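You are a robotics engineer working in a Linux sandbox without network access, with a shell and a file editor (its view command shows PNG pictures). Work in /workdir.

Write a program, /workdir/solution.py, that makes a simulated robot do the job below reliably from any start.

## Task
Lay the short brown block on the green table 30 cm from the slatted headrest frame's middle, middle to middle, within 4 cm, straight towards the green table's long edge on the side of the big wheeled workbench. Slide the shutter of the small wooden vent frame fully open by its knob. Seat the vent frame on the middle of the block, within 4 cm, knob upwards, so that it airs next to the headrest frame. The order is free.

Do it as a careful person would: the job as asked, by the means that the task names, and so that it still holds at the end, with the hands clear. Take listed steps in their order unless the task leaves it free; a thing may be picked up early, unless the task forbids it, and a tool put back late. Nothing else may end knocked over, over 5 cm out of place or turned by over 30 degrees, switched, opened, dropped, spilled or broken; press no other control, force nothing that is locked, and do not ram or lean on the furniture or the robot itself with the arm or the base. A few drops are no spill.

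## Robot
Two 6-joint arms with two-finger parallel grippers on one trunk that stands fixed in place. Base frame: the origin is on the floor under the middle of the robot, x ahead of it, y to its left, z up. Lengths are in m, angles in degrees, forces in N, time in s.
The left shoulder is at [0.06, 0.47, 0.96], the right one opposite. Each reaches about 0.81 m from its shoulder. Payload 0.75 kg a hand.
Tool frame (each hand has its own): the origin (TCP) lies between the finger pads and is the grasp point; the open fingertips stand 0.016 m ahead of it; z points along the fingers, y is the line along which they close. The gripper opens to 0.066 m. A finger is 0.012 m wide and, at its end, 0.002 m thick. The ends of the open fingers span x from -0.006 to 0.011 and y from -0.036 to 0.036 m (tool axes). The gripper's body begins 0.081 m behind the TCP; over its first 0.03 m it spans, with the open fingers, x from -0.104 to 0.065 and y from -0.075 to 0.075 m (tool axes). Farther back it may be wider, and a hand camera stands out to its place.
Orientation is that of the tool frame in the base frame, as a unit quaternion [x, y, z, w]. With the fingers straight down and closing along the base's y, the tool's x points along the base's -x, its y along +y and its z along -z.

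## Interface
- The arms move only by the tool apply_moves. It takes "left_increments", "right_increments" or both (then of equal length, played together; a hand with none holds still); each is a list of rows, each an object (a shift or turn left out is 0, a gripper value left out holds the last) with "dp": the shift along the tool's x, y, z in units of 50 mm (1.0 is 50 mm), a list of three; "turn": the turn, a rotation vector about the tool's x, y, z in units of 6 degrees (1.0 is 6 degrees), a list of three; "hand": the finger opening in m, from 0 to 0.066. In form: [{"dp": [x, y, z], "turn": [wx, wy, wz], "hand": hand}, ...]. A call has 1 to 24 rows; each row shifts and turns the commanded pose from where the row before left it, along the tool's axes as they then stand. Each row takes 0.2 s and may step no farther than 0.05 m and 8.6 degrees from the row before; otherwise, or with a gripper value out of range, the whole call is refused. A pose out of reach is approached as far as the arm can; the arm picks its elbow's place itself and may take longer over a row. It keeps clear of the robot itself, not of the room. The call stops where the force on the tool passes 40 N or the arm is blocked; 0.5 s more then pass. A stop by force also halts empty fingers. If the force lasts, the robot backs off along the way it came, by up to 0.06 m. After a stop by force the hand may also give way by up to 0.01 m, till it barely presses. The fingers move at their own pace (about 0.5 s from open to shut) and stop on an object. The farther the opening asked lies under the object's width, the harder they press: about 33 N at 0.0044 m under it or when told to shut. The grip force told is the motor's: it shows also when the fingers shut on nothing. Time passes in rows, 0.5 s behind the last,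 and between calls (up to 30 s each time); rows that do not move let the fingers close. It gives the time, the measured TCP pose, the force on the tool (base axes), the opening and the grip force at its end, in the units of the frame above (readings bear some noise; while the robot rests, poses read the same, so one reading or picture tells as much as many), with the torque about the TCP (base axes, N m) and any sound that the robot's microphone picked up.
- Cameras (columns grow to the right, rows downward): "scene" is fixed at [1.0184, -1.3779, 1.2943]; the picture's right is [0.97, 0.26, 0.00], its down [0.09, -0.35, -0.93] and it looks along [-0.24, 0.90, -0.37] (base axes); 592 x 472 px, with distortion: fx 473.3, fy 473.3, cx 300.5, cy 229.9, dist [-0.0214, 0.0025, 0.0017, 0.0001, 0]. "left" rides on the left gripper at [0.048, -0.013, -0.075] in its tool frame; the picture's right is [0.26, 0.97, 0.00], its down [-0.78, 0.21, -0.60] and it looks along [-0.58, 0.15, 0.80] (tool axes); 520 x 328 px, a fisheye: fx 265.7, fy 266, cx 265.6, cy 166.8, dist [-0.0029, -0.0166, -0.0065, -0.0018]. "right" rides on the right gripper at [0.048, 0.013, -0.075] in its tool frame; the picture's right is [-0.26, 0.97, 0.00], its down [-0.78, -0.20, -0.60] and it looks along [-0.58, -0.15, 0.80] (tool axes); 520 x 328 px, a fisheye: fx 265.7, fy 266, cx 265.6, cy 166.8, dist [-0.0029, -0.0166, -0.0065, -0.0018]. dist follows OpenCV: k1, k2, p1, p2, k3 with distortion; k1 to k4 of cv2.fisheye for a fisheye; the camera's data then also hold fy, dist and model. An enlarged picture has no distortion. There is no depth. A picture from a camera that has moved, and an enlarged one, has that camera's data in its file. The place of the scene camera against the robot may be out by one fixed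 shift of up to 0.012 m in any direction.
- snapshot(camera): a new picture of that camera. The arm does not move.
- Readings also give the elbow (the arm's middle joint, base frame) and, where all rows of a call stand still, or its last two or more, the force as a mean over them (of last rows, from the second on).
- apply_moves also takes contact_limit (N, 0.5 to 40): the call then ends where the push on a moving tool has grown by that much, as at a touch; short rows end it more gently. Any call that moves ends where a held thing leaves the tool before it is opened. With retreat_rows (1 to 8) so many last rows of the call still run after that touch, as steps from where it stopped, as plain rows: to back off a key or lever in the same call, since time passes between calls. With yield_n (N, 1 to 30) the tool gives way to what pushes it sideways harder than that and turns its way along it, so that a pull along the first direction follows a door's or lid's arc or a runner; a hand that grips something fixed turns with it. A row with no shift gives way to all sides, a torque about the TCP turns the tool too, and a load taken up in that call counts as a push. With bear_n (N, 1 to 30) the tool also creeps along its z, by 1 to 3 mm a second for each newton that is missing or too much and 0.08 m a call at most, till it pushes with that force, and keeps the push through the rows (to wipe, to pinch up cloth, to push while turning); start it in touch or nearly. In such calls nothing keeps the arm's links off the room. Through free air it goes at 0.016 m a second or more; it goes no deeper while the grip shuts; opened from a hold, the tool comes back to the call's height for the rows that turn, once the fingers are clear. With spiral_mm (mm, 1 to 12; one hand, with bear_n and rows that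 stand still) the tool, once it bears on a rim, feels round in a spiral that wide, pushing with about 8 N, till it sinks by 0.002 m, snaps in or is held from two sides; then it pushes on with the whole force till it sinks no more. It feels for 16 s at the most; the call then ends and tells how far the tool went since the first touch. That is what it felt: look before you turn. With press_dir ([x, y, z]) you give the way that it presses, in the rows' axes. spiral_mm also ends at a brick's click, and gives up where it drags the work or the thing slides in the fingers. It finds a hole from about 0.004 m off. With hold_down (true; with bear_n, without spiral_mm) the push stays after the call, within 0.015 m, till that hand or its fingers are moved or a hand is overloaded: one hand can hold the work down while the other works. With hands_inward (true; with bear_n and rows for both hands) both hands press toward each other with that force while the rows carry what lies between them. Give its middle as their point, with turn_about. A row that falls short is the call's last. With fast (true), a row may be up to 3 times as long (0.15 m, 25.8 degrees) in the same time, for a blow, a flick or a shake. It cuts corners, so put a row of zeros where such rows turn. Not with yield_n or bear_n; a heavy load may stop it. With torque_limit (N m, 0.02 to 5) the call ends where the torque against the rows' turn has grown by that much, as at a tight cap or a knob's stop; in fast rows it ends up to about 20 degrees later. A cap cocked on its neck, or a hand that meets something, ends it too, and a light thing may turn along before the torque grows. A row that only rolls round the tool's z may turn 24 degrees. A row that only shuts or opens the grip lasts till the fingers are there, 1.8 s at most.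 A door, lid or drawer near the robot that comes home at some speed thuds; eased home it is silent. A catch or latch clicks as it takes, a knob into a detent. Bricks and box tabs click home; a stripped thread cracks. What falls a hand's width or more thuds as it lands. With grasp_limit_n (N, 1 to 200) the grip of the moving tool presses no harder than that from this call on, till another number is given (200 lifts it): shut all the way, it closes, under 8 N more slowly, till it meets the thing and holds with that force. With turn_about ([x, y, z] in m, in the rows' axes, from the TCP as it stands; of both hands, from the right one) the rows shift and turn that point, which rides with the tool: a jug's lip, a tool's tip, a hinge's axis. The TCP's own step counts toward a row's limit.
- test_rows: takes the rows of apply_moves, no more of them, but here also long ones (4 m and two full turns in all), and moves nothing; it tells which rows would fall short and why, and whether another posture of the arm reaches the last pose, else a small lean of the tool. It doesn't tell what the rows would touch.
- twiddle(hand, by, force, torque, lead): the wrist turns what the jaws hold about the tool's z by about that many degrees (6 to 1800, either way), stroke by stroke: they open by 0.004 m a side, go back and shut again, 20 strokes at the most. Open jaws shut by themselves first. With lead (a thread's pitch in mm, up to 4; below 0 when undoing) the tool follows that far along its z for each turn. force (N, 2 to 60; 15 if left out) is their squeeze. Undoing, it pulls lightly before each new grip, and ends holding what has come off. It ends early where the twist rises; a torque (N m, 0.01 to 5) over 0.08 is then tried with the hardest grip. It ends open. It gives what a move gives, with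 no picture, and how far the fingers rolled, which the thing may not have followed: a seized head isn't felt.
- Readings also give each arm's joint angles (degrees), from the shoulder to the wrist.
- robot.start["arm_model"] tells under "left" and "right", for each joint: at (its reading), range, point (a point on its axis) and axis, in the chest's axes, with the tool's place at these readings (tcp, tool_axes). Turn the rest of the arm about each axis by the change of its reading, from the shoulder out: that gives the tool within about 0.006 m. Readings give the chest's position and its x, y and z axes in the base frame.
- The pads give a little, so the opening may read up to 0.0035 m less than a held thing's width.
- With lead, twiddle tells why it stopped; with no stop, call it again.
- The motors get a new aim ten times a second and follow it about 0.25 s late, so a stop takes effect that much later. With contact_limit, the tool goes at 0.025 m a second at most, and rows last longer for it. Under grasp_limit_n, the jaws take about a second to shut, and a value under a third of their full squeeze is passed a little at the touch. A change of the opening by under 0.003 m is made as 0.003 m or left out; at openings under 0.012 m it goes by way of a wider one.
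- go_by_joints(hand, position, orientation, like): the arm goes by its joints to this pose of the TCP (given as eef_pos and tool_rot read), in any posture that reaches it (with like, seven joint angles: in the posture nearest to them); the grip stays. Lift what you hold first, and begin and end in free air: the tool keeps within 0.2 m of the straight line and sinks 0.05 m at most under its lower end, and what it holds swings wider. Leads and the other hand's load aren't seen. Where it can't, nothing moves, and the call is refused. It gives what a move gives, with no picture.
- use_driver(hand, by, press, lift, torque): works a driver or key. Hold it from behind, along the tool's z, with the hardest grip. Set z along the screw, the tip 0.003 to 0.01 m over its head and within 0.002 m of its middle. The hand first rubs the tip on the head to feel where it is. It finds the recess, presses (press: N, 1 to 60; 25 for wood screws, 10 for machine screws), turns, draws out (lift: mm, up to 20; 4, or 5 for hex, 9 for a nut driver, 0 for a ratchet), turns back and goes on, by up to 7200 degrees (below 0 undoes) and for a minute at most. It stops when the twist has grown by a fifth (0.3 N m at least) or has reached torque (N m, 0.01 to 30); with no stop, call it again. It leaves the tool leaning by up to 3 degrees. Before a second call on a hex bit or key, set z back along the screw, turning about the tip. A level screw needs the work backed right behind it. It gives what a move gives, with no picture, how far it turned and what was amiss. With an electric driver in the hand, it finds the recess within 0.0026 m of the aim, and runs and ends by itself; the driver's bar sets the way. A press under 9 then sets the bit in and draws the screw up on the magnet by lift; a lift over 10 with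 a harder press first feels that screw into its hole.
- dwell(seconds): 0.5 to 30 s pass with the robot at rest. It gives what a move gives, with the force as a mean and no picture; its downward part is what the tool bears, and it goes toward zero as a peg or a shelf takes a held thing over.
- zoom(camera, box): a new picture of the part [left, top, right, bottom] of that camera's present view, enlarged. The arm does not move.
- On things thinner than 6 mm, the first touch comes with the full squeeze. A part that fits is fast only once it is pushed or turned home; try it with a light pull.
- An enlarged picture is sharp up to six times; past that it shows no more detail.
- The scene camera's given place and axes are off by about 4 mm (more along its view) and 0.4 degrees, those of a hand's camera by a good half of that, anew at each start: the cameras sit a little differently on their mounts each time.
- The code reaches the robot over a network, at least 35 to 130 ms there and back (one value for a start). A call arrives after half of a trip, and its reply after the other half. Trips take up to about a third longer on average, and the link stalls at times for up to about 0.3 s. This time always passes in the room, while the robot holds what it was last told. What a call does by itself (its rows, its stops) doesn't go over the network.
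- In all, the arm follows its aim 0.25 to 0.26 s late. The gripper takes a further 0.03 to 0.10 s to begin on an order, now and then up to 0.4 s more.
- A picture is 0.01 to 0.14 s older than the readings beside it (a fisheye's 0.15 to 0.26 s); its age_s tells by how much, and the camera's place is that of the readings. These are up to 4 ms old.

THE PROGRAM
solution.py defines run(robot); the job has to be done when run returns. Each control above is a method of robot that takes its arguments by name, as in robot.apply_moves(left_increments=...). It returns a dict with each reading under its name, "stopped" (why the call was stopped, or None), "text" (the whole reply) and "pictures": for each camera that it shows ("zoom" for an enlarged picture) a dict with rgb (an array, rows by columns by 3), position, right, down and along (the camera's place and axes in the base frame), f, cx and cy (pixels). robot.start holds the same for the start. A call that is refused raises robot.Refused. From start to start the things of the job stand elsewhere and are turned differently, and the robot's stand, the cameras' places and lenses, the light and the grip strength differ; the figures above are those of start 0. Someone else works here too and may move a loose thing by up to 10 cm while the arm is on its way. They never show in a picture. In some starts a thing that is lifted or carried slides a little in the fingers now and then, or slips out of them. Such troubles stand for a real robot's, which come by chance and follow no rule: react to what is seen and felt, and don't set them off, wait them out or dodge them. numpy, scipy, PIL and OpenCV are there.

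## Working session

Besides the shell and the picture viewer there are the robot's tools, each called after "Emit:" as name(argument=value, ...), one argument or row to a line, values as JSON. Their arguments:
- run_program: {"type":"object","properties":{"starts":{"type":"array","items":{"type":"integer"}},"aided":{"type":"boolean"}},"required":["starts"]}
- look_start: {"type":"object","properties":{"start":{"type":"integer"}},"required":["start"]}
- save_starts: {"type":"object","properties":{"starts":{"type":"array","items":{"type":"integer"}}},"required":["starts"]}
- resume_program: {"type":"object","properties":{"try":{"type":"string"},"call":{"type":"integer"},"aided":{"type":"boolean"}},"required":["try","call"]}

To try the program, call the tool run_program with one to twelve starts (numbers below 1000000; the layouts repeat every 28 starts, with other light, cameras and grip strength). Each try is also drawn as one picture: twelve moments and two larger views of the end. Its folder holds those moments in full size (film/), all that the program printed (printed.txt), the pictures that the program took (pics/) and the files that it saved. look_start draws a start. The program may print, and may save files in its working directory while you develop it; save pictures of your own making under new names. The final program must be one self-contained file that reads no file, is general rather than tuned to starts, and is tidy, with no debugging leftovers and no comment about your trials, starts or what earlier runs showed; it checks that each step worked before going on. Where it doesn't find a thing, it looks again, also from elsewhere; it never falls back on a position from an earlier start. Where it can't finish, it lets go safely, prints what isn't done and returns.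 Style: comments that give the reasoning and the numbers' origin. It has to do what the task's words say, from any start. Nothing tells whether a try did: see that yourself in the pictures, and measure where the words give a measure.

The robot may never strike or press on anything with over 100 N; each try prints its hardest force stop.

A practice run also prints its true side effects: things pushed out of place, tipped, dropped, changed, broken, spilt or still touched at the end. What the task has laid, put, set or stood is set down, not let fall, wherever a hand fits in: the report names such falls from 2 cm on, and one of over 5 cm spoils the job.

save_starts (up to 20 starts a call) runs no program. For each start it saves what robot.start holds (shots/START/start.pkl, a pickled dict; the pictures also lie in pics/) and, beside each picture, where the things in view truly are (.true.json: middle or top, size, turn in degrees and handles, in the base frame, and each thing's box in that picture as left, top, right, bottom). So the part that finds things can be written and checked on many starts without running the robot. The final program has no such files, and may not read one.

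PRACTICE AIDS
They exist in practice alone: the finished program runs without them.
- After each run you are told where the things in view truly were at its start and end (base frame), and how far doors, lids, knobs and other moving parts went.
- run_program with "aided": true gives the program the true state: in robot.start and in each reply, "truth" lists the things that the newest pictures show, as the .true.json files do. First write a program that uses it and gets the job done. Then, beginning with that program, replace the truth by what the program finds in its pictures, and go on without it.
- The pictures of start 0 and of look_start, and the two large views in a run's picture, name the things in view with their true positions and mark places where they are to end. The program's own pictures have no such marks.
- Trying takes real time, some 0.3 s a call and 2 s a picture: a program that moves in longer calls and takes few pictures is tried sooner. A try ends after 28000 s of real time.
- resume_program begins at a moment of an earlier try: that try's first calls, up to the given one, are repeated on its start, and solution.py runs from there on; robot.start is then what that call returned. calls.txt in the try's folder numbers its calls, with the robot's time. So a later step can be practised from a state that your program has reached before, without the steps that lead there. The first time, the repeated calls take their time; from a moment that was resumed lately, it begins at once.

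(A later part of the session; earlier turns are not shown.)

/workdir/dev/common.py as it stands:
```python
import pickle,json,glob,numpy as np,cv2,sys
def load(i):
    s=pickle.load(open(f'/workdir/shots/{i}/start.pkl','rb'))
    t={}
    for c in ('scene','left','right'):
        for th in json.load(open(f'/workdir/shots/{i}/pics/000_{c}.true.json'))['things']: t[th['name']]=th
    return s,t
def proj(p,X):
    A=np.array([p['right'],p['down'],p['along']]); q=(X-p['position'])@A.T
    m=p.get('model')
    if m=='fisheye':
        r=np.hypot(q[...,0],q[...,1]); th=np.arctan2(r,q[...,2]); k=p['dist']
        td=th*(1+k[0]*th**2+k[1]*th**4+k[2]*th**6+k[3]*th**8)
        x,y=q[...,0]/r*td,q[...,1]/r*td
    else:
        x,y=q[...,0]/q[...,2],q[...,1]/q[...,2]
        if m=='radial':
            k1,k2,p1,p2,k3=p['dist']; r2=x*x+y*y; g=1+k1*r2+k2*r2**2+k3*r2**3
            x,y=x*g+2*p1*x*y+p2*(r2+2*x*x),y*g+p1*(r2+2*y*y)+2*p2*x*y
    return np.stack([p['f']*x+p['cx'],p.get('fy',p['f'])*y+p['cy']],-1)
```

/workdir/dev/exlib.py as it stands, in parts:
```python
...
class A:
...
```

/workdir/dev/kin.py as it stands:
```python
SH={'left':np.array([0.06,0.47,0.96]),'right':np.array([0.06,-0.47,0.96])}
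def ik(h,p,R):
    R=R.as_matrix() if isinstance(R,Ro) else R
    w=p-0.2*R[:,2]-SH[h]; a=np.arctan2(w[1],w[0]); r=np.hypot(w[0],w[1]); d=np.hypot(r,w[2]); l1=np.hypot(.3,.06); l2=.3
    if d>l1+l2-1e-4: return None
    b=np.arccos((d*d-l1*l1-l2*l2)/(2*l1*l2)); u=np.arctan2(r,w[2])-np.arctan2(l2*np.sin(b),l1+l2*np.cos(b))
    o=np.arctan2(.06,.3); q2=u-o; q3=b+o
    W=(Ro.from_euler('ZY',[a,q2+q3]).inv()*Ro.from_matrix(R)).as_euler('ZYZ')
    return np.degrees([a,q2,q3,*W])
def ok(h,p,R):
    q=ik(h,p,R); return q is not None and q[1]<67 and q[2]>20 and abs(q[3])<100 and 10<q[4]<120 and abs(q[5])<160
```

Emit:
run_program(
  starts=[0,4,5,8,13,20],
  aided=true,
)

```text
start 0: the program ran to its end; ended at 52 s after 43 calls; force stops 0; side effects: none; picture: runs/009_start0/film.png
truly, at the start (base frame, m): seasoned sample middle [0.603, -0.086, 0.712], turned -101.0 degrees; green steel table top [0.874, -0.225, 0.7], turned 180.0 degrees; second vent shutter middle [0.443, 0.12, 0.719], slid to 0.0 (shut 0.0, open 0.115); sliding vent middle [0.387, 0.137, 0.714], turned 164.0 degrees; cabin headrest middle [0.393, -0.456, 0.722], turned 180.0 degrees
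truly, at the end (base frame, m): seasoned sample middle [0.629, -0.019, 0.712], turned -103.0 degrees; green steel table top [0.874, -0.225, 0.7], turned 180.0 degrees; second vent shutter middle [0.443, 0.12, 0.719], slid to 0.0 (shut 0.0, open 0.115); sliding vent middle [0.387, 0.137, 0.714], turned 164.0 degrees; cabin headrest middle [0.393, -0.456, 0.722], turned 180.0 degrees
truly, parts that move: second vent shutter slides from 0 (shut) to 115 (open) mm: 0 at the start, 0 to 0 on the way, 0 at the end
 3.4 cmd [0.4324 0.1948 0.9304] err mm [-0.2  0.1  0. ] [-0.  -0.1 -0. ] F [-1.7, 1.4, -1.0] gap 0.0 26.0 
 t 5.2 cmd [0.4324 0.1948 0.9304] err mm [-0.2  0.1  0. ] [-0.  -0.1 -0.1] F [2.8, -1.8, 1.6] gap 0.0659 0.1 
 t 6.8 cmd [ 0.4229 -0.7584  0.8994] err mm [ 0.2  0.3 -0.3] [ 0.1 -0.1 -0. ] F [1.6, -1.8, 0.3] gap 0.0301 0.2 
 t 8.4 cmd [ 0.4229 -0.7584  0.8994] err mm [ 0.2  0.5 -0.3] [ 0.1 -0.1 -0. ] F [2.5, -1.9, 0.8] gap 0.0 26.0 
 t 10.2 cmd [ 0.4229 -0.7584  0.8994] err mm [-0.2  0.6 -0.4] [ 0.2 -0.  -0. ] F [-1.8, 1.1, -0.8] gap 0.0659 0.1 
 t 15.4 cmd [ 0.5468 -0.1443  0.895 ] err mm [-1.7 -5.2 -6.4] [-1.2  0.1  0. ] F [-20.1, -15.0, -2.8] gap 0.0659 0.0 
 t 17.1 cmd [ 0.5135 -0.1335  0.835 ] err mm [ -2.4  -6.7 -22.7] [-2.6  1.1  0.1] F [15.4, 11.8, -7.1] gap 0.0659 0.1 
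 t 19.6 cmd [ 0.5455 -0.0978  0.795 ] err mm [-0.9 -3.6 -6.3] [-1.6 -0.1  0.5] F [-21.3, -16.3, 1.3] gap 0.0659 0.0 
 t 22.3 cmd [ 0.5391 -0.1367  0.785 ] err mm [ -5.6  -7.7 -24. ] [-2.4  1.3 -0. ] F [16.8, 15.1, -8.2] gap 0.0659 0.1 
 t 24.7 cmd [ 0.5578 -0.1239  0.775 ] err mm [-0.9 -5.9 -5.2] [-1.6 -0.1  0.7] F [-18.0, -11.0, 3.7] gap 0.0659 0.1 
 t 25.7 cmd [ 0.5578 -0.1239  0.825 ] err mm [ -5.7  -9.  -31.5] [-2.7  1.9  0.4] F [-2.9, -2.8, -7.3] gap 0.0659 0.1 
 t 30.6 cmd [ 0.4229 -0.7584  0.8994] err mm [0.5 0.9 2.9] [-0.2 -0.2  0.1] F [-14.1, 11.9, -2.0] gap 0.0659 0.0 
 t 33.0 cmd [0.3325 0.2046 0.905 ] err mm [ 1.1  2.  -6.1] [1.  0.6 0.4] F [11.5, -10.6, -1.5] gap 0.0659 0.0 
 t 34.6 cmd [0.3369 0.1599 0.845 ] err mm [-0.1  2.9  4.2] [-0.1 -0.2 -0.1] F [-7.6, 10.1, 3.2] gap 0.0659 0.1 
 t 36.6 cmd [0.333  0.1354 0.805 ] err mm [2.1 1.2 4.6] [-0.  -0.7 -0.1] F [-8.7, 11.6, 2.4] gap 0.0659 0.0 
 t 38.4 cmd [0.3157 0.1372 0.795 ] err mm [ 1.7  3.5 -8.2] [1.1 0.2 0.1] F [7.7, -11.6, -7.5] gap 0.0659 0.1 
 t 41.3 cmd [0.3493 0.1974 0.785 ] err mm [ 0.5 -0.7 -2.6] [0.1 0.1 0.3] F [5.5, -5.9, -5.3] gap 0.0659 0.1 
 t 42.3 cmd [0.3493 0.1974 0.835 ] err mm [-3.7  3.3 -8.8] [0.4 0.9 0.3] F [0.2, -2.3, -7.8] gap 0.0659 0.1 
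 t 45.3 cmd [0.4324 0.1948 0.9304] err mm [-2.8  0.3  3.9] [-0.6 -0.7 -0.5] F [-13.6, 9.0, -2.0] gap 0.0659 0.1 
 t 48.5 cmd [ 0.3361 -0.4628  0.945 ] err mm [ 1.6 -0.8 -1.4] [-0.9  0.2 -0.1] F [13.3, -0.8, -0.4] gap 0.0659 0.0 
 t 49.5 cmd [ 0.3361 -0.4628  0.995 ] err mm [-2.7 -0.9 -6.9] [-1.2  0.8 -0.4] F [1.0, -0.8, -9.4] gap 0.0659 0.0 
 t 52.2 cmd [ 0.4229 -0.7584  0.8994] err mm [-0.5  3.2  4. ] [-0.2 -0.6 -0.2] F [-14.1, 11.6, -2.0] gap 0.0659 0.0

start 4: the program ran to its end; ended at 53 s after 43 calls; force stops 0; side effects: none; picture: runs/009_start4/film.png
truly, at the start (base frame, m): seasoned sample middle [0.618, -0.102, 0.712], turned -163.0 degrees; green steel table top [0.874, -0.225, 0.7], turned 180.0 degrees; second vent shutter middle [0.458, 0.184, 0.719], slid to 0.0 (shut 0.0, open 0.115); sliding vent middle [0.4, 0.184, 0.714], turned 180.0 degrees; cabin headrest middle [0.457, -0.341, 0.722], turned 180.0 degrees
truly, at the end (base frame, m): seasoned sample middle [0.618, -0.102, 0.712], turned -163.0 degrees; green steel table top [0.874, -0.225, 0.7], turned 180.0 degrees; second vent shutter middle [0.458, 0.184, 0.719], slid to 0.0 (shut 0.0, open 0.115); sliding vent middle [0.4, 0.184, 0.714], turned 180.0 degrees; cabin headrest middle [0.457, -0.341, 0.722], turned 180.0 degrees
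truly, parts that move: second vent shutter slides from 0 (shut) to 115 (open) mm: 0 at the start, 0 to 0 on the way, 0 at the end
, 2.2] gap 0.03 0.0 
 t 3.4 cmd [0.4879 0.3401 0.9724] err mm [-0.3  0.3 -0.3] [0. 0. 0.] F [5.1, -1.1, 2.2] gap 0.0 26.0 
 t 5.2 cmd [0.4879 0.3401 0.9724] err mm [-0.3  0.3 -0.4] [0. 0. 0.] F [4.1, -2.8, 2.4] gap 0.0655 0.1 
 t 6.8 cmd [ 0.3632 -0.6647  0.9366] err mm [ 0.1 -0.1 -0.2] [-0.2  0.1  0.1] F [1.9, -0.7, 1.7] gap 0.03 0.0 
 t 8.4 cmd [ 0.3632 -0.6647  0.9366] err mm [ 0.4  0.3 -0.2] [-0.2  0.1  0.1] F [1.1, -0.4, 1.3] gap 0.0 26.0 
 t 10.2 cmd [ 0.3632 -0.6647  0.9366] err mm [ 0.8 -0.1 -0.7] [-0.2 -0.   0.2] F [6.5, -3.0, 2.8] gap 0.0661 0.0 
 t 15.2 cmd [ 0.5342 -0.1061  0.895 ] err mm [-0.5 -1.3 -7.4] [-1.4  0.1  0. ] F [-19.6, -17.1, -1.9] gap 0.0661 0.0 
 t 17.2 cmd [ 0.5389 -0.1074  0.835 ] err mm [ 3.5 -3.7 -0.9] [-1.  -0.2 -0.4] F [2.8, 1.1, 5.4] gap 0.0661 0.0 
 t 19.4 cmd [ 0.5807 -0.116   0.795 ] err mm [-0.4 -4.4 -6.3] [-1.4 -0.1  0.1] F [-30.6, -19.2, 2.0] gap 0.0661 0.0 
 t 21.2 cmd [ 0.5636 -0.1264  0.785 ] err mm [ -3.6  -9.1 -26.9] [-2.3  1.7  0.1] F [20.2, 13.3, -7.5] gap 0.0661 0.1 
 t 23.7 cmd [ 0.5737 -0.1281  0.775 ] err mm [-2.2 -5.8 -9.9] [-1.6  0.4 -0.1] F [-5.7, -2.9, 2.7] gap 0.0661 0.1 
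 t 24.7 cmd [ 0.5737 -0.1281  0.825 ] err mm [ -4.8  -8.1 -30.6] [-2.7  1.7  0.2] F [-3.1, -2.7, -7.9] gap 0.0661 0.1 
 t 29.2 cmd [ 0.3632 -0.6647  0.9366] err mm [0.1 3.9 1.9] [-0.3 -0.5  0. ] F [-12.8, 8.8, -3.5] gap 0.0661 0.0 
 t 31.8 cmd [0.2861 0.2505 0.905 ] err mm [ 2.1  1.4 -0.4] [0.8 0.2 0.1] F [10.6, -6.7, -0.9] gap 0.0655 0.1 
 t 34.8 cmd [0.363 0.232 0.845] err mm [-2.3  0.7  2.9] [ 0.1 -0.5 -0. ] F [-10.0, 5.7, 1.2] gap 0.0655 0.1 
 t 38.0 cmd [0.3631 0.2052 0.805 ] err mm [2.3 2.8 3.6] [ 0.2 -0.9 -0.2] F [-8.7, 10.0, 1.4] gap 0.0655 0.0 
 t 40.6 cmd [0.3713 0.2099 0.795 ] err mm [1.  0.7 3.2] [-0.1 -0.6 -0.3] F [-8.9, 6.6, 3.1] gap 0.0655 0.0 
 t 42.2 cmd [0.3657 0.2275 0.785 ] err mm [ 1.4 -0.2 -1.8] [ 0.6 -0.1 -0.5] F [7.2, -6.9, -2.8] gap 0.0655 0.1 
 t 43.2 cmd [0.3657 0.2275 0.835 ] err mm [ -2.5   2.9 -10.1] [ 1.2  0.8 -0.1] F [-1.0, 1.0, -9.1] gap 0.0655 0.1 
 t 45.4 cmd [0.4879 0.3401 0.9724] err mm [-2.4 -1.2  2.8] [-0.3 -0.3 -0.7] F [-15.2, 4.2, -4.6] gap 0.0655 0.1 
 t 48.7 cmd [ 0.3277 -0.3145  0.945 ] err mm [-0.9 -1.6 -2.1] [-1.  -0.2 -0.2] F [-6.9, -8.7, -4.0] gap 0.0661 0.0 
 t 49.7 cmd [ 0.3277 -0.3145  0.995 ] err mm [ -0.5  -1.2 -10.2] [-1.9  0.6 -0.2] F [1.0, -0.4, -9.8] gap 0.0661 0.1 
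 t 52.7 cmd [ 0.3632 -0.6647  0.9366] err mm [0.  2.3 1.5] [-0.  -0.5 -0.3] F [-12.1, 7.8, -4.2] gap 0.0661 0.1

start 5: the program ran to its end; ended at 52 s after 43 calls; force stops 0; side effects: none; picture: runs/009_start5/film.png
truly, at the start (base frame, m): seasoned sample middle [0.622, -0.147, 0.712], turned -13.0 degrees; green steel table top [0.874, -0.225, 0.7], turned -180.0 degrees; second vent shutter middle [0.466, 0.155, 0.719], slid to 0.0 (shut 0.0, open 0.115); sliding vent middle [0.422, 0.117, 0.714], turned -139.0 degrees; cabin headrest middle [0.452, -0.43, 0.722], turned -180.0 degrees
truly, at the end (base frame, m): seasoned sample middle [0.622, -0.147, 0.712], turned -13.0 degrees; green steel table top [0.874, -0.225, 0.7], turned -180.0 degrees; second vent shutter middle [0.466, 0.155, 0.719], slid to 0.0 (shut 0.0, open 0.115); sliding vent middle [0.422, 0.117, 0.714], turned -139.0 degrees; cabin headrest middle [0.452, -0.43, 0.722], turned -180.0 degrees
truly, parts that move: second vent shutter slides from 0 (shut) to 115 (open) mm: 0 at the start, 0 to 0 on the way, 0 at the end
. 0. 0.] F [2.8, -4.3, 2.5] gap 0.03 0.0 
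 t 3.5 cmd [0.3304 0.1274 1.0078] err mm [-0.1  0.2 -0.1] [0. 0. 0.] F [2.8, -3.6, 2.6] gap 0.0 21.8 
 t 5.3 cmd [0.3304 0.1274 1.0078] err mm [ 0.   0.1 -0.2] [0. 0. 0.] F [3.0, -3.4, 2.5] gap 0.066 0.0 
 t 6.9 cmd [ 0.4133 -0.2088  0.9722] err mm [-0.1  0.  -0.1] [ 0.  -0.1  0. ] F [2.4, 2.0, 2.5] gap 0.03 0.0 
 t 8.5 cmd [ 0.4133 -0.2088  0.9722] err mm [-0.3 -0.1 -0.1] [0. 0. 0.] F [3.0, 1.4, 1.7] gap 0.0 22.0 
 t 10.8 cmd [ 0.4133 -0.2088  0.9722] err mm [-0.5 -0.2  0. ] [-0.1  0.   0. ] F [-5.8, -4.8, -3.0] gap 0.0657 0.1 
 t 14.8 cmd [ 0.5455 -0.2514  0.895 ] err mm [-2.4  1.4  4. ] [ 0.3 -0.1  0.1] F [-13.8, -3.2, 1.9] gap 0.0657 0.0 
 t 17.4 cmd [ 0.5733 -0.1763  0.835 ] err mm [-0.5 -0.5  3.4] [ 0.2 -0.5  0. ] F [-21.3, -13.6, 0.5] gap 0.0657 0.1 
 t 18.8 cmd [ 0.5788 -0.188   0.795 ] err mm [2.1 3.2 8.8] [ 0.5 -0.7  0.3] F [3.1, 3.7, 6.2] gap 0.0657 0.1 
 t 20.9 cmd [ 0.5858 -0.1688  0.785 ] err mm [ 0.5 -0.6  4.2] [ 0.4 -0.1 -0. ] F [-27.0, -15.5, 2.6] gap 0.0657 0.1 
 t 23.5 cmd [ 0.5957 -0.1887  0.775 ] err mm [ -6.8   0.  -19.8] [-0.8  1.6 -0.1] F [17.3, 9.7, -9.3] gap 0.0657 0.2 
 t 24.6 cmd [ 0.5957 -0.1887  0.825 ] err mm [ -5.2  -0.6 -19.4] [-0.6  1.3 -0.1] F [13.4, 8.0, -8.4] gap 0.0657 0.1 
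 t 27.1 cmd [ 0.4133 -0.2088  0.9722] err mm [  2.9  -0.5 -11. ] [-0.5  0.3  0.5] F [17.3, 10.8, 0.0] gap 0.0657 0.0 
 t 29.5 cmd [0.2877 0.1872 0.905 ] err mm [ 1.6  1.3 -1.2] [0.6 0.7 0.4] F [8.0, -10.1, -1.8] gap 0.066 0.1 
 t 32.4 cmd [0.4017 0.146  0.845 ] err mm [-2.  -0.2  4.3] [-0.4 -0.3  0.4] F [-10.7, 9.8, 0.1] gap 0.066 0.0 
 t 36.2 cmd [0.343  0.1106 0.805 ] err mm [ 1.6  1.6 -2.4] [0.5 0.2 0.4] F [5.4, -7.1, -0.6] gap 0.066 0.1 
 t 39.5 cmd [0.3962 0.1667 0.795 ] err mm [-1.4 -1.5  4.2] [-0.3 -0.3 -0. ] F [-9.3, 6.8, 2.2] gap 0.066 0.1 
 t 41.6 cmd [0.3735 0.1866 0.785 ] err mm [-3.9 -1.3 -6.3] [ 0.1  1.2 -0.1] F [9.3, -6.9, -7.5] gap 0.066 0.0 
 t 42.7 cmd [0.3735 0.1866 0.835 ] err mm [ -5.2   1.6 -10.4] [0.4 1.3 0.4] F [-1.4, -0.5, -8.1] gap 0.066 0.0 
 t 45.5 cmd [0.3304 0.1274 1.0078] err mm [0.6 2.3 2.5] [-0.2 -0.3 -0.3] F [-8.2, 11.6, -5.0] gap 0.066 0.1 
 t 48.2 cmd [ 0.2894 -0.4183  0.945 ] err mm [ 0.8  2.3 -0.9] [0.5 0.2 0.2] F [11.4, 6.5, 2.9] gap 0.0657 0.0 
 t 49.2 cmd [ 0.2894 -0.4183  0.995 ] err mm [-2.  -0.9 -6.7] [0.4 0.6 0.3] F [2.2, 3.8, -9.1] gap 0.0657 0.0 
 t 51.6 cmd [ 0.4133 -0.2088  0.9722] err mm [-0.3 -4.4  4. ] [ 0.5 -0.6 -0.5] F [-12.0, -9.6, -4.3] gap 0.0657 0.0

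start 8: the program ran to its end; ended at 45 s after 43 calls; force stops 0; side effects: none; picture: runs/009_start8/film.png
truly, at the start (base frame, m): seasoned sample middle [0.52, -0.236, 0.712], turned -30.0 degrees; green steel table top [0.874, -0.225, 0.7], turned 180.0 degrees; second vent shutter middle [0.448, -0.053, 0.719], slid to 0.0 (shut 0.0, open 0.115); sliding vent middle [0.426, 0.001, 0.714], turned 112.0 degrees; cabin headrest middle [0.465, -0.6, 0.722], turned 180.0 degrees
truly, at the end (base frame, m): seasoned sample middle [0.52, -0.236, 0.712], turned -30.0 degrees; green steel table top [0.874, -0.225, 0.7], turned 180.0 degrees; second vent shutter middle [0.448, -0.053, 0.719], slid to 0.0 (shut 0.0, open 0.115); sliding vent middle [0.426, 0.001, 0.714], turned 112.0 degrees; cabin headrest middle [0.465, -0.6, 0.722], turned 180.0 degrees
truly, parts that move: second vent shutter slides from 0 (shut) to 115 (open) mm: 0 at the start, 0 to 0 on the way, 0 at the end
] gap 0.03 0.0 
 t 3.8 cmd [0.4154 0.0392 0.9034] err mm [0.3 0.1 0. ] [ 0.1 -0.2 -0. ] F [-2.2, 5.0, -1.2] gap 0.0 21.8 
 t 5.8 cmd [0.4154 0.0392 0.9034] err mm [ 0.3  0.3 -1.9] [ 0.1 -0.1 -0. ] F [5.5, -6.5, 0.4] gap 0.0659 0.0 
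 t 7.5 cmd [ 0.4634 -0.327   0.9139] err mm [ 0.6  0.5 -0.2] [ 0.2 -0.2 -0. ] F [5.1, 2.3, 2.9] gap 0.03 0.2 
 t 9.3 cmd [ 0.4634 -0.327   0.9139] err mm [ 0.  -0.4  0. ] [0. 0. 0.] F [-4.1, -1.4, -2.1] gap 0.0 21.7 
 t 11.3 cmd [ 0.4634 -0.327   0.9139] err mm [ 0.1 -0.2  0.1] [0. 0. 0.] F [-5.6, -1.8, -1.5] gap 0.0659 0.1 
 t 13.6 cmd [ 0.3878 -0.2784  0.895 ] err mm [ 1.  -2.1 -5.3] [-1.   0.7 -0.1] F [12.2, 7.0, -3.2] gap 0.0659 0.1 
 t 16.0 cmd [ 0.4419 -0.2897  0.835 ] err mm [-1.5 -0.8  5. ] [ 0.3 -0.3 -0. ] F [-11.3, -5.3, 4.1] gap 0.0659 0.1 
 t 17.6 cmd [ 0.4565 -0.2683  0.795 ] err mm [ 0.4 -1.4  5.9] [ 0.1 -0.7 -0.3] F [-10.2, -7.1, 4.9] gap 0.0659 0.1 
 t 20.1 cmd [ 0.4869 -0.2429  0.785 ] err mm [-0.4  0.5  4.9] [ 0.2 -0.7  0.7] F [-13.1, -6.4, 3.6] gap 0.0659 0.1 
 t 22.1 cmd [ 0.4986 -0.2297  0.775 ] err mm [ 0.4 -1.6  4.5] [ 0.1 -0.4 -0.3] F [-15.9, -9.2, 4.0] gap 0.0659 0.2 
 t 23.3 cmd [ 0.4986 -0.2297  0.825 ] err mm [ -5.4  -4.2 -17.9] [-1.   1.6 -0.2] F [-0.4, -0.6, -8.4] gap 0.0659 0.1 
 t 24.9 cmd [ 0.4634 -0.327   0.9139] err mm [-1.6  3.9 -8.8] [-0.3  0.9  0.7] F [16.0, 6.0, -3.5] gap 0.0659 0.1 
 t 27.7 cmd [0.3965 0.0589 0.905 ] err mm [ -0.7  -0.3 -10. ] [0.9 0.5 0. ] F [9.7, -12.3, -2.7] gap 0.0659 0.1 
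 t 29.5 cmd [0.3754 0.0486 0.845 ] err mm [ 3.4 -1.2  7. ] [-0.7 -0.7  0.2] F [4.5, -4.6, 6.1] gap 0.0659 0.1 
 t 31.0 cmd [0.4009 0.0331 0.805 ] err mm [1.5 0.4 4. ] [-0.4 -0.5  0. ] F [-14.1, 17.4, 1.4] gap 0.0659 0.0 
 t 33.0 cmd [0.3892 0.0591 0.795 ] err mm [ 0.7  1.9 -9.5] [0.8 0.8 0.4] F [10.2, -14.0, -6.6] gap 0.0659 0.0 
 t 35.1 cmd [0.4065 0.0518 0.785 ] err mm [-1.1  0.4  5.6] [-0.5 -0.5  0. ] F [-13.7, 13.5, 2.6] gap 0.0659 0.1 
 t 36.3 cmd [0.4065 0.0518 0.835 ] err mm [ -4.1   4.  -14.8] [ 0.9  0.9 -0. ] F [-3.3, 3.8, -8.5] gap 0.0659 0.1 
 t 38.7 cmd [0.4154 0.0392 0.9034] err mm [0.3 2.  5.9] [-0.3 -0.5 -0.1] F [-18.4, 24.3, -3.9] gap 0.0659 0.2 
 t 41.6 cmd [ 0.3686 -0.5615  0.945 ] err mm [-1.8  1.8 -3.8] [0.9 0.7 0.1] F [13.8, -3.7, 0.8] gap 0.0659 0.1 
 t 42.7 cmd [ 0.3686 -0.5615  0.995 ] err mm [ -2.7   2.  -10.1] [1.2 1.  0. ] F [2.1, -1.2, -9.2] gap 0.0659 0.1 
 t 45.1 cmd [ 0.4634 -0.327   0.9139] err mm [ 0.2 -2.8  6. ] [ 0.2 -0.5 -0.1] F [-14.5, -4.6, -1.6] gap 0.0659 0.0

start 13: the program ran to its end; ended at 53 s after 43 calls; force stops 0; side effects: none; picture: runs/009_start13/film.png
truly, at the start (base frame, m): seasoned sample middle [0.561, -0.148, 0.712], turned 70.0 degrees; green steel table top [0.874, -0.225, 0.7], turned 180.0 degrees; second vent shutter middle [0.432, 0.061, 0.719], slid to 0.0 (shut 0.0, open 0.115); sliding vent middle [0.382, 0.091, 0.714], turned 150.0 degrees; cabin headrest middle [0.467, -0.489, 0.722], turned 180.0 degrees
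truly, at the end (base frame, m): seasoned sample middle [0.561, -0.148, 0.712], turned 70.0 degrees; green steel table top [0.874, -0.225, 0.7], turned 180.0 degrees; second vent shutter middle [0.432, 0.061, 0.719], slid to 0.0 (shut 0.0, open 0.115); sliding vent middle [0.382, 0.091, 0.714], turned 150.0 degrees; cabin headrest middle [0.467, -0.489, 0.722], turned 180.0 degrees
truly, parts that move: second vent shutter slides from 0 (shut) to 115 (open) mm: 0 at the start, 0 to 0 on the way, 0 at the end
F [-0.3, 1.8, -1.2] gap 0.03 0.1 
 t 3.7 cmd [0.337  0.1094 0.9778] err mm [0.  0.1 0.1] [ 0.1 -0.  -0. ] F [-3.0, 3.7, -2.7] gap 0.0 25.9 
 t 6.0 cmd [0.337  0.1094 0.9778] err mm [-0.1  0.1  0.1] [ 0.1 -0.  -0. ] F [-0.8, 1.6, -1.0] gap 0.0656 0.1 
 t 7.7 cmd [ 0.4365 -0.2029  0.9183] err mm [0.3 0.3 0.2] [0.  0.  0.1] F [4.1, 3.1, 2.4] gap 0.03 0.1 
 t 9.4 cmd [ 0.4365 -0.2029  0.9183] err mm [0.2 0.3 0.2] [0.  0.  0.1] F [-3.5, -3.4, -2.5] gap 0.0 25.8 
 t 11.3 cmd [ 0.4365 -0.2029  0.9183] err mm [0.2 0.3 0.3] [0.  0.  0.1] F [-1.4, -1.1, -1.1] gap 0.0659 0.0 
 t 13.7 cmd [ 0.5018 -0.1859  0.895 ] err mm [-2.5 -0.8  3.3] [0. 0. 0.] F [-18.8, -11.1, -0.8] gap 0.0659 0.1 
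 t 15.6 cmd [ 0.536  -0.1884  0.835 ] err mm [1.  2.2 7.6] [ 0.3 -0.6  0.1] F [3.5, 2.5, 5.6] gap 0.0659 0.1 
 t 18.5 cmd [ 0.4848 -0.1763  0.795 ] err mm [ -0.9  -3.1 -11.5] [-0.7  1.2  0.1] F [15.3, 10.7, -6.4] gap 0.0659 0.1 
 t 20.0 cmd [ 0.4938 -0.1714  0.785 ] err mm [ 3.2 -0.7  2.7] [-0.2 -0.2 -0.1] F [7.1, 5.0, 2.0] gap 0.0659 0.0 
 t 23.7 cmd [ 0.5323 -0.1837  0.775 ] err mm [-1.2  1.7  3.6] [ 0.2 -0.1 -0. ] F [-23.5, -14.2, 3.2] gap 0.0659 0.1 
 t 24.8 cmd [ 0.5323 -0.1837  0.825 ] err mm [ -6.1  -1.3 -20.8] [-1.1  1.9 -0.1] F [-4.6, -1.9, -7.8] gap 0.0659 0.0 
 t 28.1 cmd [ 0.4365 -0.2029  0.9183] err mm [ 2.3 -0.2 -9.2] [-0.5  0.6  0.5] F [17.4, 10.0, -1.6] gap 0.0659 0.1 
 t 32.6 cmd [0.3515 0.167  0.905 ] err mm [-1.2 -1.1 -5.2] [ 0.5  0.7 -0.2] F [8.7, -10.3, -2.7] gap 0.0656 0.0 
 t 34.4 cmd [0.3721 0.1828 0.845 ] err mm [-0.  -3.   6.5] [-0.7 -0.3 -0.1] F [1.2, -0.9, 6.5] gap 0.0656 0.0 
 t 36.3 cmd [0.3771 0.1597 0.805 ] err mm [0.5 0.9 3.9] [-0.6 -0.4  0.2] F [-8.7, 9.7, 2.6] gap 0.0656 0.0 
 t 37.8 cmd [0.3683 0.1147 0.795 ] err mm [0.2 1.4 4.2] [-0.3 -0.2  0.3] F [-8.6, 9.7, 2.1] gap 0.0656 0.0 
 t 40.3 cmd [0.3884 0.1429 0.785 ] err mm [-3.8 -0.8 -9.2] [ 0.8  1.1 -0.2] F [10.9, -8.6, -7.2] gap 0.0656 0.1 
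 t 41.4 cmd [0.3884 0.1429 0.835 ] err mm [ -5.4   1.8 -11.2] [ 1.   1.4 -0.2] F [-1.5, 0.3, -8.0] gap 0.0656 0.0 
 t 45.6 cmd [0.337  0.1094 0.9778] err mm [-0.4  1.4  3.8] [-0.2 -0.2 -0.2] F [-9.0, 13.1, -4.5] gap 0.0656 0.1 
 t 48.6 cmd [ 0.3544 -0.4891  0.945 ] err mm [ 1.   1.2 -1.4] [0.8 0.6 0.4] F [13.6, 0.0, 2.7] gap 0.0659 0.1 
 t 49.7 cmd [ 0.3544 -0.4891  0.995 ] err mm [-1.5  0.7 -6.6] [0.9 1.  0.5] F [-0.1, 1.4, -9.6] gap 0.0659 0.0 
 t 52.5 cmd [ 0.4365 -0.2029  0.9183] err mm [ 0.  -3.1  3.7] [ 0.  -0.6  0.5] F [-15.0, -10.6, -3.9] gap 0.0659 0.1

start 20: the program ran to its end; ended at 52 s after 43 calls; force stops 0; side effects: none; picture: runs/009_start20/film.png
truly, at the start (base frame, m): seasoned sample middle [0.587, 0.147, 0.712], turned -93.0 degrees; green steel table top [0.874, -0.225, 0.7], turned 180.0 degrees; second vent shutter middle [0.458, 0.238, 0.719], slid to 0.0 (shut 0.0, open 0.115); sliding vent middle [0.4, 0.238, 0.714], turned 180.0 degrees; cabin headrest middle [0.555, -0.277, 0.722], turned 180.0 degrees
truly, at the end (base frame, m): seasoned sample middle [0.587, 0.147, 0.712], turned -93.0 degrees; green steel table top [0.874, -0.225, 0.7], turned 180.0 degrees; second vent shutter middle [0.458, 0.238, 0.719], slid to 0.0 (shut 0.0, open 0.115); sliding vent middle [0.4, 0.238, 0.714], turned 180.0 degrees; cabin headrest middle [0.555, -0.277, 0.722], turned 180.0 degrees
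truly, parts that move: second vent shutter slides from 0 (shut) to 115 (open) mm: 0 at the start, 0 to 0 on the way, 0 at the end
 [0. 0. 0.] F [0.1, 0.7, -0.1] gap 0.03 0.0 
 t 3.7 cmd [0.3958 0.3742 0.9952] err mm [-0.1  0.3  0. ] [0. 0. 0.] F [0.5, 0.1, -0.2] gap 0.0 18.0 
 t 5.6 cmd [0.3958 0.3742 0.9952] err mm [-0.3 -0.2  0. ] [-0.1  0.   0. ] F [1.4, 0.3, -0.5] gap 0.0656 0.1 
 t 7.3 cmd [0.2885 0.0049 0.8769] err mm [-0.1 -0.1 -0.2] [0.  0.  0.1] F [-2.5, -4.7, -1.1] gap 0.03 0.0 
 t 9.0 cmd [0.2885 0.0049 0.8769] err mm [-0.2 -0.2 -0.3] [0.  0.  0.1] F [2.7, 5.7, 1.1] gap 0.0 17.8 
 t 11.0 cmd [0.2885 0.0049 0.8769] err mm [-0.1 -0.1 -0.2] [0.  0.  0.1] F [-1.7, -4.6, -1.1] gap 0.0659 0.0 
 t 14.7 cmd [0.5529 0.2013 0.895 ] err mm [0.6 3.5 0.2] [ 0.3 -0.   0.3] F [-23.0, 12.0, -2.6] gap 0.0656 0.0 
 t 17.0 cmd [0.5247 0.1731 0.835 ] err mm [ -1.3   4.4 -15.9] [ 1.4  1.6 -0.2] F [19.1, -12.3, -4.3] gap 0.0656 0.1 
 t 19.5 cmd [0.5651 0.2311 0.795 ] err mm [ 2.8 -2.4  5.6] [-0.2 -0.8 -0.3] F [0.9, -1.4, 5.5] gap 0.0656 0.0 
 t 22.0 cmd [0.5293 0.1679 0.785 ] err mm [-0.3  3.3  1.7] [ 0.2  0.1 -0.1] F [-19.0, 13.6, 3.5] gap 0.0656 0.0 
 t 23.9 cmd [0.5512 0.193  0.775 ] err mm [ 2.9 -1.6  6.7] [-0.  -0.5  0.1] F [5.5, -4.0, 5.2] gap 0.0656 0.0 
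 t 25.0 cmd [0.5512 0.193  0.825 ] err mm [ -6.6   2.7 -22.5] [ 1.1  2.1 -0. ] F [-3.1, 2.1, -8.1] gap 0.0656 0.0 
 t 27.6 cmd [0.3958 0.3742 0.9952] err mm [ 6.5 -6.3 -4.2] [-0.1  0.7 -0.5] F [15.9, -6.0, 1.1] gap 0.0656 0.0 
 t 31.6 cmd [0.3764 0.3183 0.905 ] err mm [0.4 0.8 2.2] [ 0.2 -0.2  0.2] F [6.3, -2.1, 4.9] gap 0.0656 0.0 
 t 33.4 cmd [0.3599 0.3145 0.845 ] err mm [ 3.5 -0.6  6.7] [-0.3 -0.7 -0.2] F [4.1, 1.3, 7.7] gap 0.0656 0.1 
 t 37.3 cmd [0.3705 0.2349 0.805 ] err mm [0.7 2.  2.9] [ 0.2 -0.3 -0.2] F [-11.0, 10.1, 1.4] gap 0.0656 0.1 
 t 39.6 cmd [0.3503 0.2461 0.795 ] err mm [-0.6  1.1 -7.5] [ 1.   1.  -0.1] F [11.9, -10.1, -8.0] gap 0.0656 0.1 
 t 41.5 cmd [0.352  0.2609 0.785 ] err mm [-1.2  0.8 -7.1] [ 0.9  0.9 -0.1] F [10.7, -10.1, -9.0] gap 0.0656 0.0 
 t 42.6 cmd [0.352  0.2609 0.835 ] err mm [ -3.9   2.5 -10.6] [ 1.1  1.1 -0. ] F [-3.1, 1.2, -10.8] gap 0.0656 0.1 
 t 44.6 cmd [0.3958 0.3742 0.9952] err mm [-1.7 -3.2 -3.5] [-0.5  0.2  0. ] F [-9.4, 1.9, -7.8] gap 0.0656 0.1 
 t 48.0 cmd [ 0.4735 -0.2743  0.945 ] err mm [ -4.    2.3 -12.8] [ 0.1  1.5 -0.1] F [5.1, 3.2, -4.3] gap 0.0659 0.1 
 t 49.2 cmd [ 0.4735 -0.2743  0.995 ] err mm [ -1.1   2.4 -14.9] [ 0.3  1.5 -0. ] F [0.3, 0.3, -7.4] gap 0.0659 0.0 
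 t 52.2 cmd [0.2885 0.0049 0.8769] err mm [ 2.4 -1.8  5.3] [ 0.5 -0.2 -0.1] F [-9.5, -18.2, -1.4] gap 0.0659 0.2
```

```bash
cd /workdir/dev; cat > lag.py <<'E'
from common import *
import matplotlib
E
python3 -c "import matplotlib" 2>&1 | tail -1; cat > lag.py <<'E'
from common import *
np.set_printoptions(precision=2,suppress=True,linewidth=170)
for i in (0,4,5,8,13,20):
    d=pickle.load(open(f'../runs/009_start{i}/log.pkl','rb'))
    for h in ('left','right'):
        L=[l for l in d['lag'] if l[0]==h]
        mv=np.array([l[3]-l[1] for l in L]); lag=np.array([l[2]-l[3] for l in L])
        s=f'{i} {h[0]} '
        for j in range(6):
            p=lag[mv[:,j]>2,j]; n=lag[mv[:,j]<-2,j]
            s+=f'| q{j+1} +{np.median(p) if len(p) else np.nan:5.2f} -{np.median(n) if len(n) else np.nan:5.2f} '
        print(s)
d=pickle.load(open(f'../runs/009_start0/log.pkl','rb'))
for l in d['lag']: print(l[0][0],l[3],l[3]-l[1],l[2]-l[3])
ims=[]
for i in (0,4,8,20):
    d=pickle.load(open(f'../runs/009_start{i}/log.pkl','rb'))
    ims.append(np.hstack([cv2.resize(x['pic']['rgb'][:,:,::-1],(500,400)) for x in d['data'] if x['kind']=='zoom']))
cv2.imwrite('../view/a.png',np.vstack(ims))
E
python3 lag.py
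```

```text
ModuleNotFoundError: No module named 'matplotlib'
0 l | q1 + 0.15 --0.22 | q2 + 0.81 --1.06 | q3 + 0.22 --0.35 | q4 +-0.50 --0.42 | q5 +  nan --0.13 | q6 + 0.04 - 0.28 
0 r | q1 +-0.02 - 0.06 | q2 +-0.18 --2.28 | q3 + 0.02 --0.46 | q4 + 1.45 - 1.86 | q5 +-0.18 --0.05 | q6 +-0.17 --1.24 
4 l | q1 + 0.26 --0.20 | q2 + 0.73 --0.45 | q3 + 0.53 --0.42 | q4 +-1.09 --0.69 | q5 + 0.25 --0.24 | q6 + 0.52 - 0.25 
4 r | q1 +-0.04 --0.07 | q2 +-0.45 --1.47 | q3 + 0.25 --0.29 | q4 + 1.27 - 1.11 | q5 + 0.24 --0.30 | q6 +-0.57 --0.36 
5 l | q1 + 0.22 --0.35 | q2 + 0.79 --0.70 | q3 + 0.33 --0.45 | q4 + 0.76 - 0.04 | q5 + 0.11 --0.51 | q6 + 0.32 --0.72 
5 r | q1 +-0.01 --0.15 | q2 + 0.69 --1.21 | q3 + 0.09 --0.69 | q4 +-0.19 --0.35 | q5 + 0.36 --0.02 | q6 + 0.09 - 0.09 
8 l | q1 + 0.08 --0.15 | q2 + 0.85 --1.28 | q3 + 0.25 --0.71 | q4 + 0.18 - 0.03 | q5 + 0.56 --0.05 | q6 + 0.06 - 0.24 
8 r | q1 + 0.12 - 0.04 | q2 + 0.94 --0.72 | q3 + 0.07 --0.52 | q4 +-0.46 - 0.54 | q5 + 0.17 --0.32 | q6 +-0.39 - 0.54 
13 l | q1 + 0.19 --0.17 | q2 + 0.81 --1.13 | q3 + 0.27 --0.60 | q4 + 0.34 - 0.07 | q5 + 0.35 --0.42 | q6 +-0.06 --0.04 
13 r | q1 + 0.28 --0.11 | q2 + 0.65 --1.08 | q3 + 0.43 --0.41 | q4 +-0.74 --0.47 | q5 +-0.12 --0.34 | q6 + 0.79 --0.04 
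20 l | q1 + 0.11 --0.25 | q2 + 0.50 --0.53 | q3 + 0.52 --0.28 | q4 +-0.07 --0.37 | q5 +-0.15 --0.42 | q6 + 0.17 --0.02 
20 r | q1 +  nan --0.15 | q2 +  nan --1.08 | q3 +-0.77 -  nan | q4 +  nan --0.87 | q5 +  nan - 0.56 | q6 +  nan - 0.03 
r [ 34.84  40.54  62.33  -4.52  63.23 -10.69] [ 73.26  13.52 -20.38  -4.5   -9.67  27.61] [ 0.02  0.12 -1.38  0.98  0.47 -0.17]
r [ 39.17  36.11  90.74 -19.13  26.49   7.34] [  4.33  -4.43  28.41 -14.61 -36.74  18.03] [-0.02 -2.36  0.02  2.32 -0.42 -1.33]
r [37.51 66.52 30.41 -0.78 79.64 25.79] [ -1.66  30.41 -60.33  18.35  53.16  18.46] [-0.2  -0.47 -0.23  1.28 -0.17  0.2 ]
r [ 38.14  46.86  79.33 -18.95  33.98   2.54] [  0.63 -19.66  48.92 -18.18 -45.66 -23.25] [-0.09 -2.28 -0.31  1.86 -0.15 -1.24]
r [32.83 51.69 66.22  6.88 43.49  9.68] [ -5.31   4.83 -13.11  25.83   9.51   7.14] [ 0.06 -0.18 -0.46  1.61 -0.18 -0.05]
l [-42.93   7.52 112.92  -2.34  53.16  -2.04] [ -6.42 -16.27  31.26  -2.44 -22.03  34.16] [-0.16 -1.06  0.22 -0.42 -0.22  0.43]
l [-49.37  18.17 108.36   3.92  47.28 -23.8 ] [ -6.45  10.65  -4.56   6.26  -5.88 -21.77] [-0.22  0.91 -0.52 -0.09 -0.17 -0.32]
l [-51.06  27.21 102.1    1.72  47.96 -49.2 ] [ -1.69   9.04  -6.26  -2.2    0.68 -25.4 ] [-0.08  0.71 -0.19 -0.7  -0.08  0.28]
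l [-56.11  24.12 116.1   19.19  27.16 -58.1 ] [ -5.04  -3.09  14.    17.48 -20.8   -8.89] [-0.26 -1.31  0.26 -0.91 -0.09  0.55]
l [-36.05  21.19 128.67 -69.18  15.65  91.02] [ 20.06  -2.93  12.57 -88.37 -11.51 149.12] [ 0.15 -0.54  0.22  0.68  0.31 -0.36]
r [  2.72 -12.42 126.55  -2.19  63.06  16.07] [ 40.97 -38.98  43.77  -1.94  -9.75  54.24] [-0.47 -0.57  0.26  1.02  0.05 -1.01]
```

View /workdir/view/a.png

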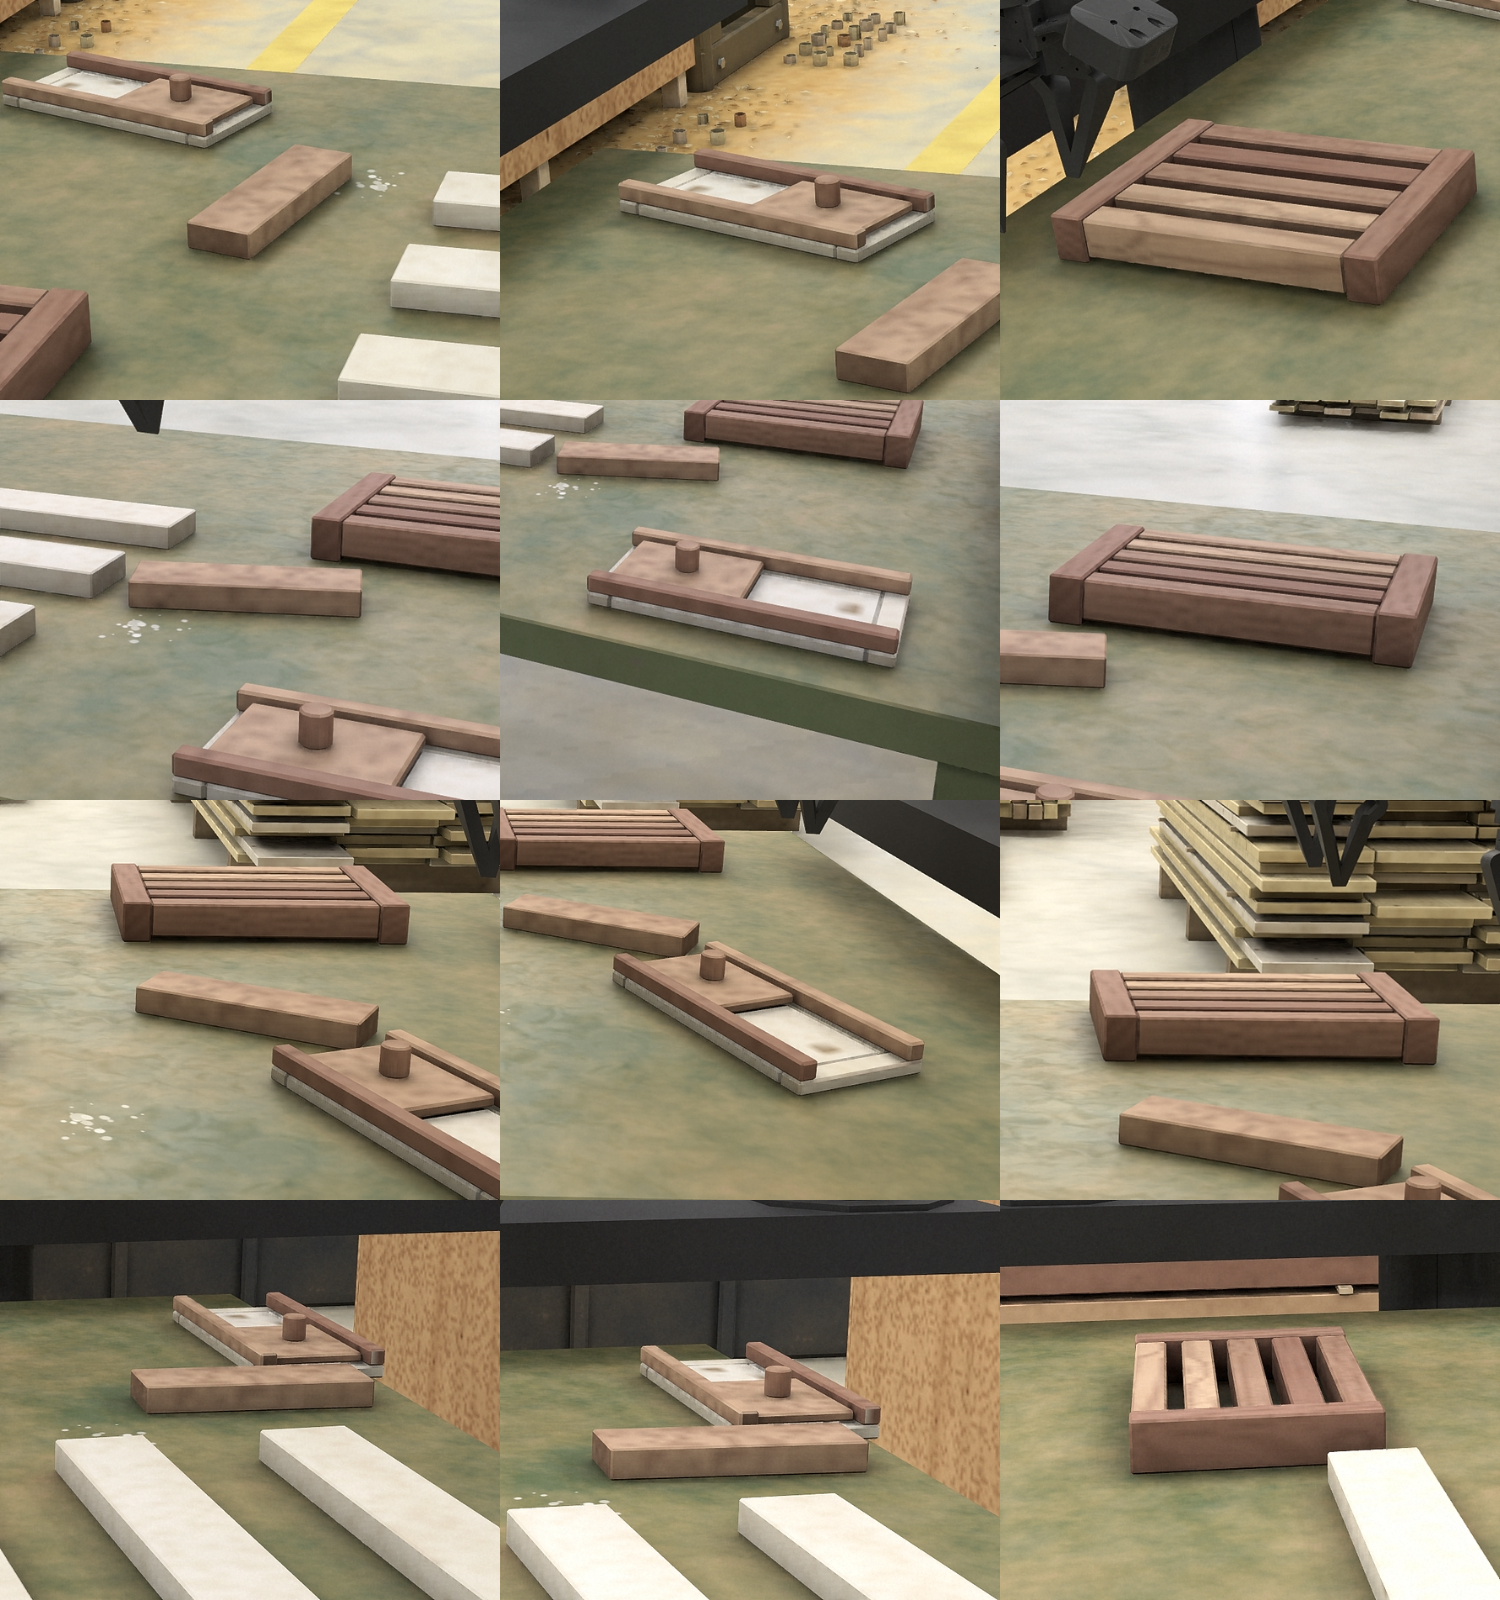

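```bash
cd /workdir/dev; cat > lag2.py <<'E'
from common import *
from scipy.spatial.transform import Rotation as Ro
exec(open('kin.py').read())
np.set_printoptions(precision=2,suppress=True,linewidth=170)
DOWN=Ro.from_matrix(np.diag([-1,1,-1.]))
def fk(h,q):
    q=np.radians(q); A=Ro.from_euler('ZY',[q[0],q[1]]); B=Ro.from_euler('ZY',[q[0],q[1]+q[2]]); R=B*Ro.from_euler('ZYZ',q[3:])
    return SH[h]+A.apply([.06,0,.3])+B.apply([0,0,.3])+R.apply([0,0,.2]),R
for i in (0,4,5,8,13,20):
    d=pickle.load(open(f'../runs/009_start{i}/log.pkl','rb')); s=d['start']
    for h in ('left','right'):
        p0=np.array(s[h+'_eef_pos']); R0=Ro.from_quat(s[h+'_tool_rot'])
        G=DOWN*R0.inv()
        L=[l for l in d['lag'] if l[0]==h]
        out=[]
        for GG in (Ro.identity(),G):
            e=[]
            for l in L:
                pc,Rc=fk(h,l[2]); pm,Rm=fk(h,l[3])
                pc=p0+GG.apply(pc-p0); Rc=GG*Rc
                az=np.radians(l[3][0]); rad=np.array([np.cos(az),np.sin(az),0])
                rv=np.degrees((Rm*Rc.inv()).as_rotvec())
                e.append([rv@rad,rv@np.cross([0,0,1],rad),(pm-pc)[2]*1000])
            out.append(np.mean(e,0))
        print(i,h,len(L),'start tilt',np.degrees(G.as_rotvec()),'H1',out[0],'H2',out[1], 'F0',s[h+'_force'])
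print([ (i,np.degrees((DOWN*Ro.from_quat(load(i)[0][h+'_tool_rot']).inv()).magnitude()).round(1).item()) for i in range(28) for h in ('left','right')])
E
python3 lag2.py
```

```text
0 left 5 start tilt [-0.46 -0.57  0.23] H1 [ 0.29  0.32 -1.62] H2 [ 0.19  1.04 -0.86] F0 [0.4, -0.4, 0.4]
0 right 6 start tilt [-1.37 -2.06  0.11] H1 [ -1.15   1.3  -11.  ] H2 [ 1.04  2.33 -0.24] F0 [0.6, -0.8, 0.0]
4 left 5 start tilt [-0.23 -0.69  0.11] H1 [ 0.48 -0.1   1.5 ] H2 [0.21 0.57 2.68] F0 [-0.4, -0.8, -2.0]
4 right 6 start tilt [-1.15 -1.72  0.  ] H1 [-1.    1.1  -8.92] H2 [ 0.95  1.76 -3.38] F0 [-0.9, -0.4, 0.7]
5 left 5 start tilt [-0.46 -0.34  0.11] H1 [-0.18  0.31 -0.28] H2 [-0.11  0.88 -0.21] F0 [-0.8, 0.5, -0.1]
5 right 6 start tilt [ 0.46 -0.46  0.  ] H1 [ 0.19  0.01 -0.05] H2 [-0.03  0.62 -0.79] F0 [0.3, -1.2, -0.5]
8 left 5 start tilt [-0.8  -0.69  0.23] H1 [ 0.08 -0.02 -0.58] H2 [ 0.03  1.03 -0.18] F0 [0.6, -0.6, -0.8]
8 right 6 start tilt [ 0.23 -0.69  0.  ] H1 [-0.03 -0.01  1.87] H2 [0.02 0.68 2.08] F0 [-0.7, 0.9, 0.1]
13 left 5 start tilt [-0.57 -0.34  0.11] H1 [-0.17  0.09  0.04] H2 [0.02 0.73 0.26] F0 [-0.2, 0.6, -0.4]
13 right 6 start tilt [ 0.46 -0.57  0.  ] H1 [0.14 0.21 0.72] H2 [0.   0.9  0.47] F0 [-0.5, -0.4, 0.2]
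20 left 10 start tilt [-0.11 -0.46  0.11] H1 [ 0.19  0.28 -0.45] H2 [ 0.07  0.73 -1.2 ] F0 [1.1, 0.0, 0.2]
20 right 1 start tilt [ 0.8  -0.46  0.  ] H1 [  0.83   1.29 -12.8 ] H2 [  0.34   2.07 -10.36] F0 [-0.7, 1.3, 0.8]
[(0, 0.8), (0, 2.5), (1, 0.6), (1, 0.7), (2, 0.7), (2, 0.8), (3, 0.8), (3, 0.7), (4, 0.7), (4, 2.1), (5, 0.6), (5, 0.6), (6, 0.9), (6, 0.6), (7, 0.7), (7, 2.2), (8, 1.1), (8, 0.7), (9, 0.7), (9, 2.3), (10, 0.7), (10, 2.1), (11, 0.7), (11, 0.8), (12, 0.6), (12, 0.6), (13, 0.7), (13, 0.7), (14, 0.6), (14, 0.6), (15, 0.7), (15, 0.7), (16, 0.7), (16, 0.6), (17, 0.5), (17, 2.1), (18, 0.9), (18, 2.2), (19, 1.0), (19, 0.6), (20, 0.5), (20, 0.9), (21, 0.6), (21, 2.6), (22, 0.7), (22, 0.6), (23, 0.7), (23, 0.6), (24, 0.7), (24, 0.7), (25, 0.8), (25, 0.7), (26, 0.8), (26, 0.6), (27, 1.0), (27, 0.7)]
```

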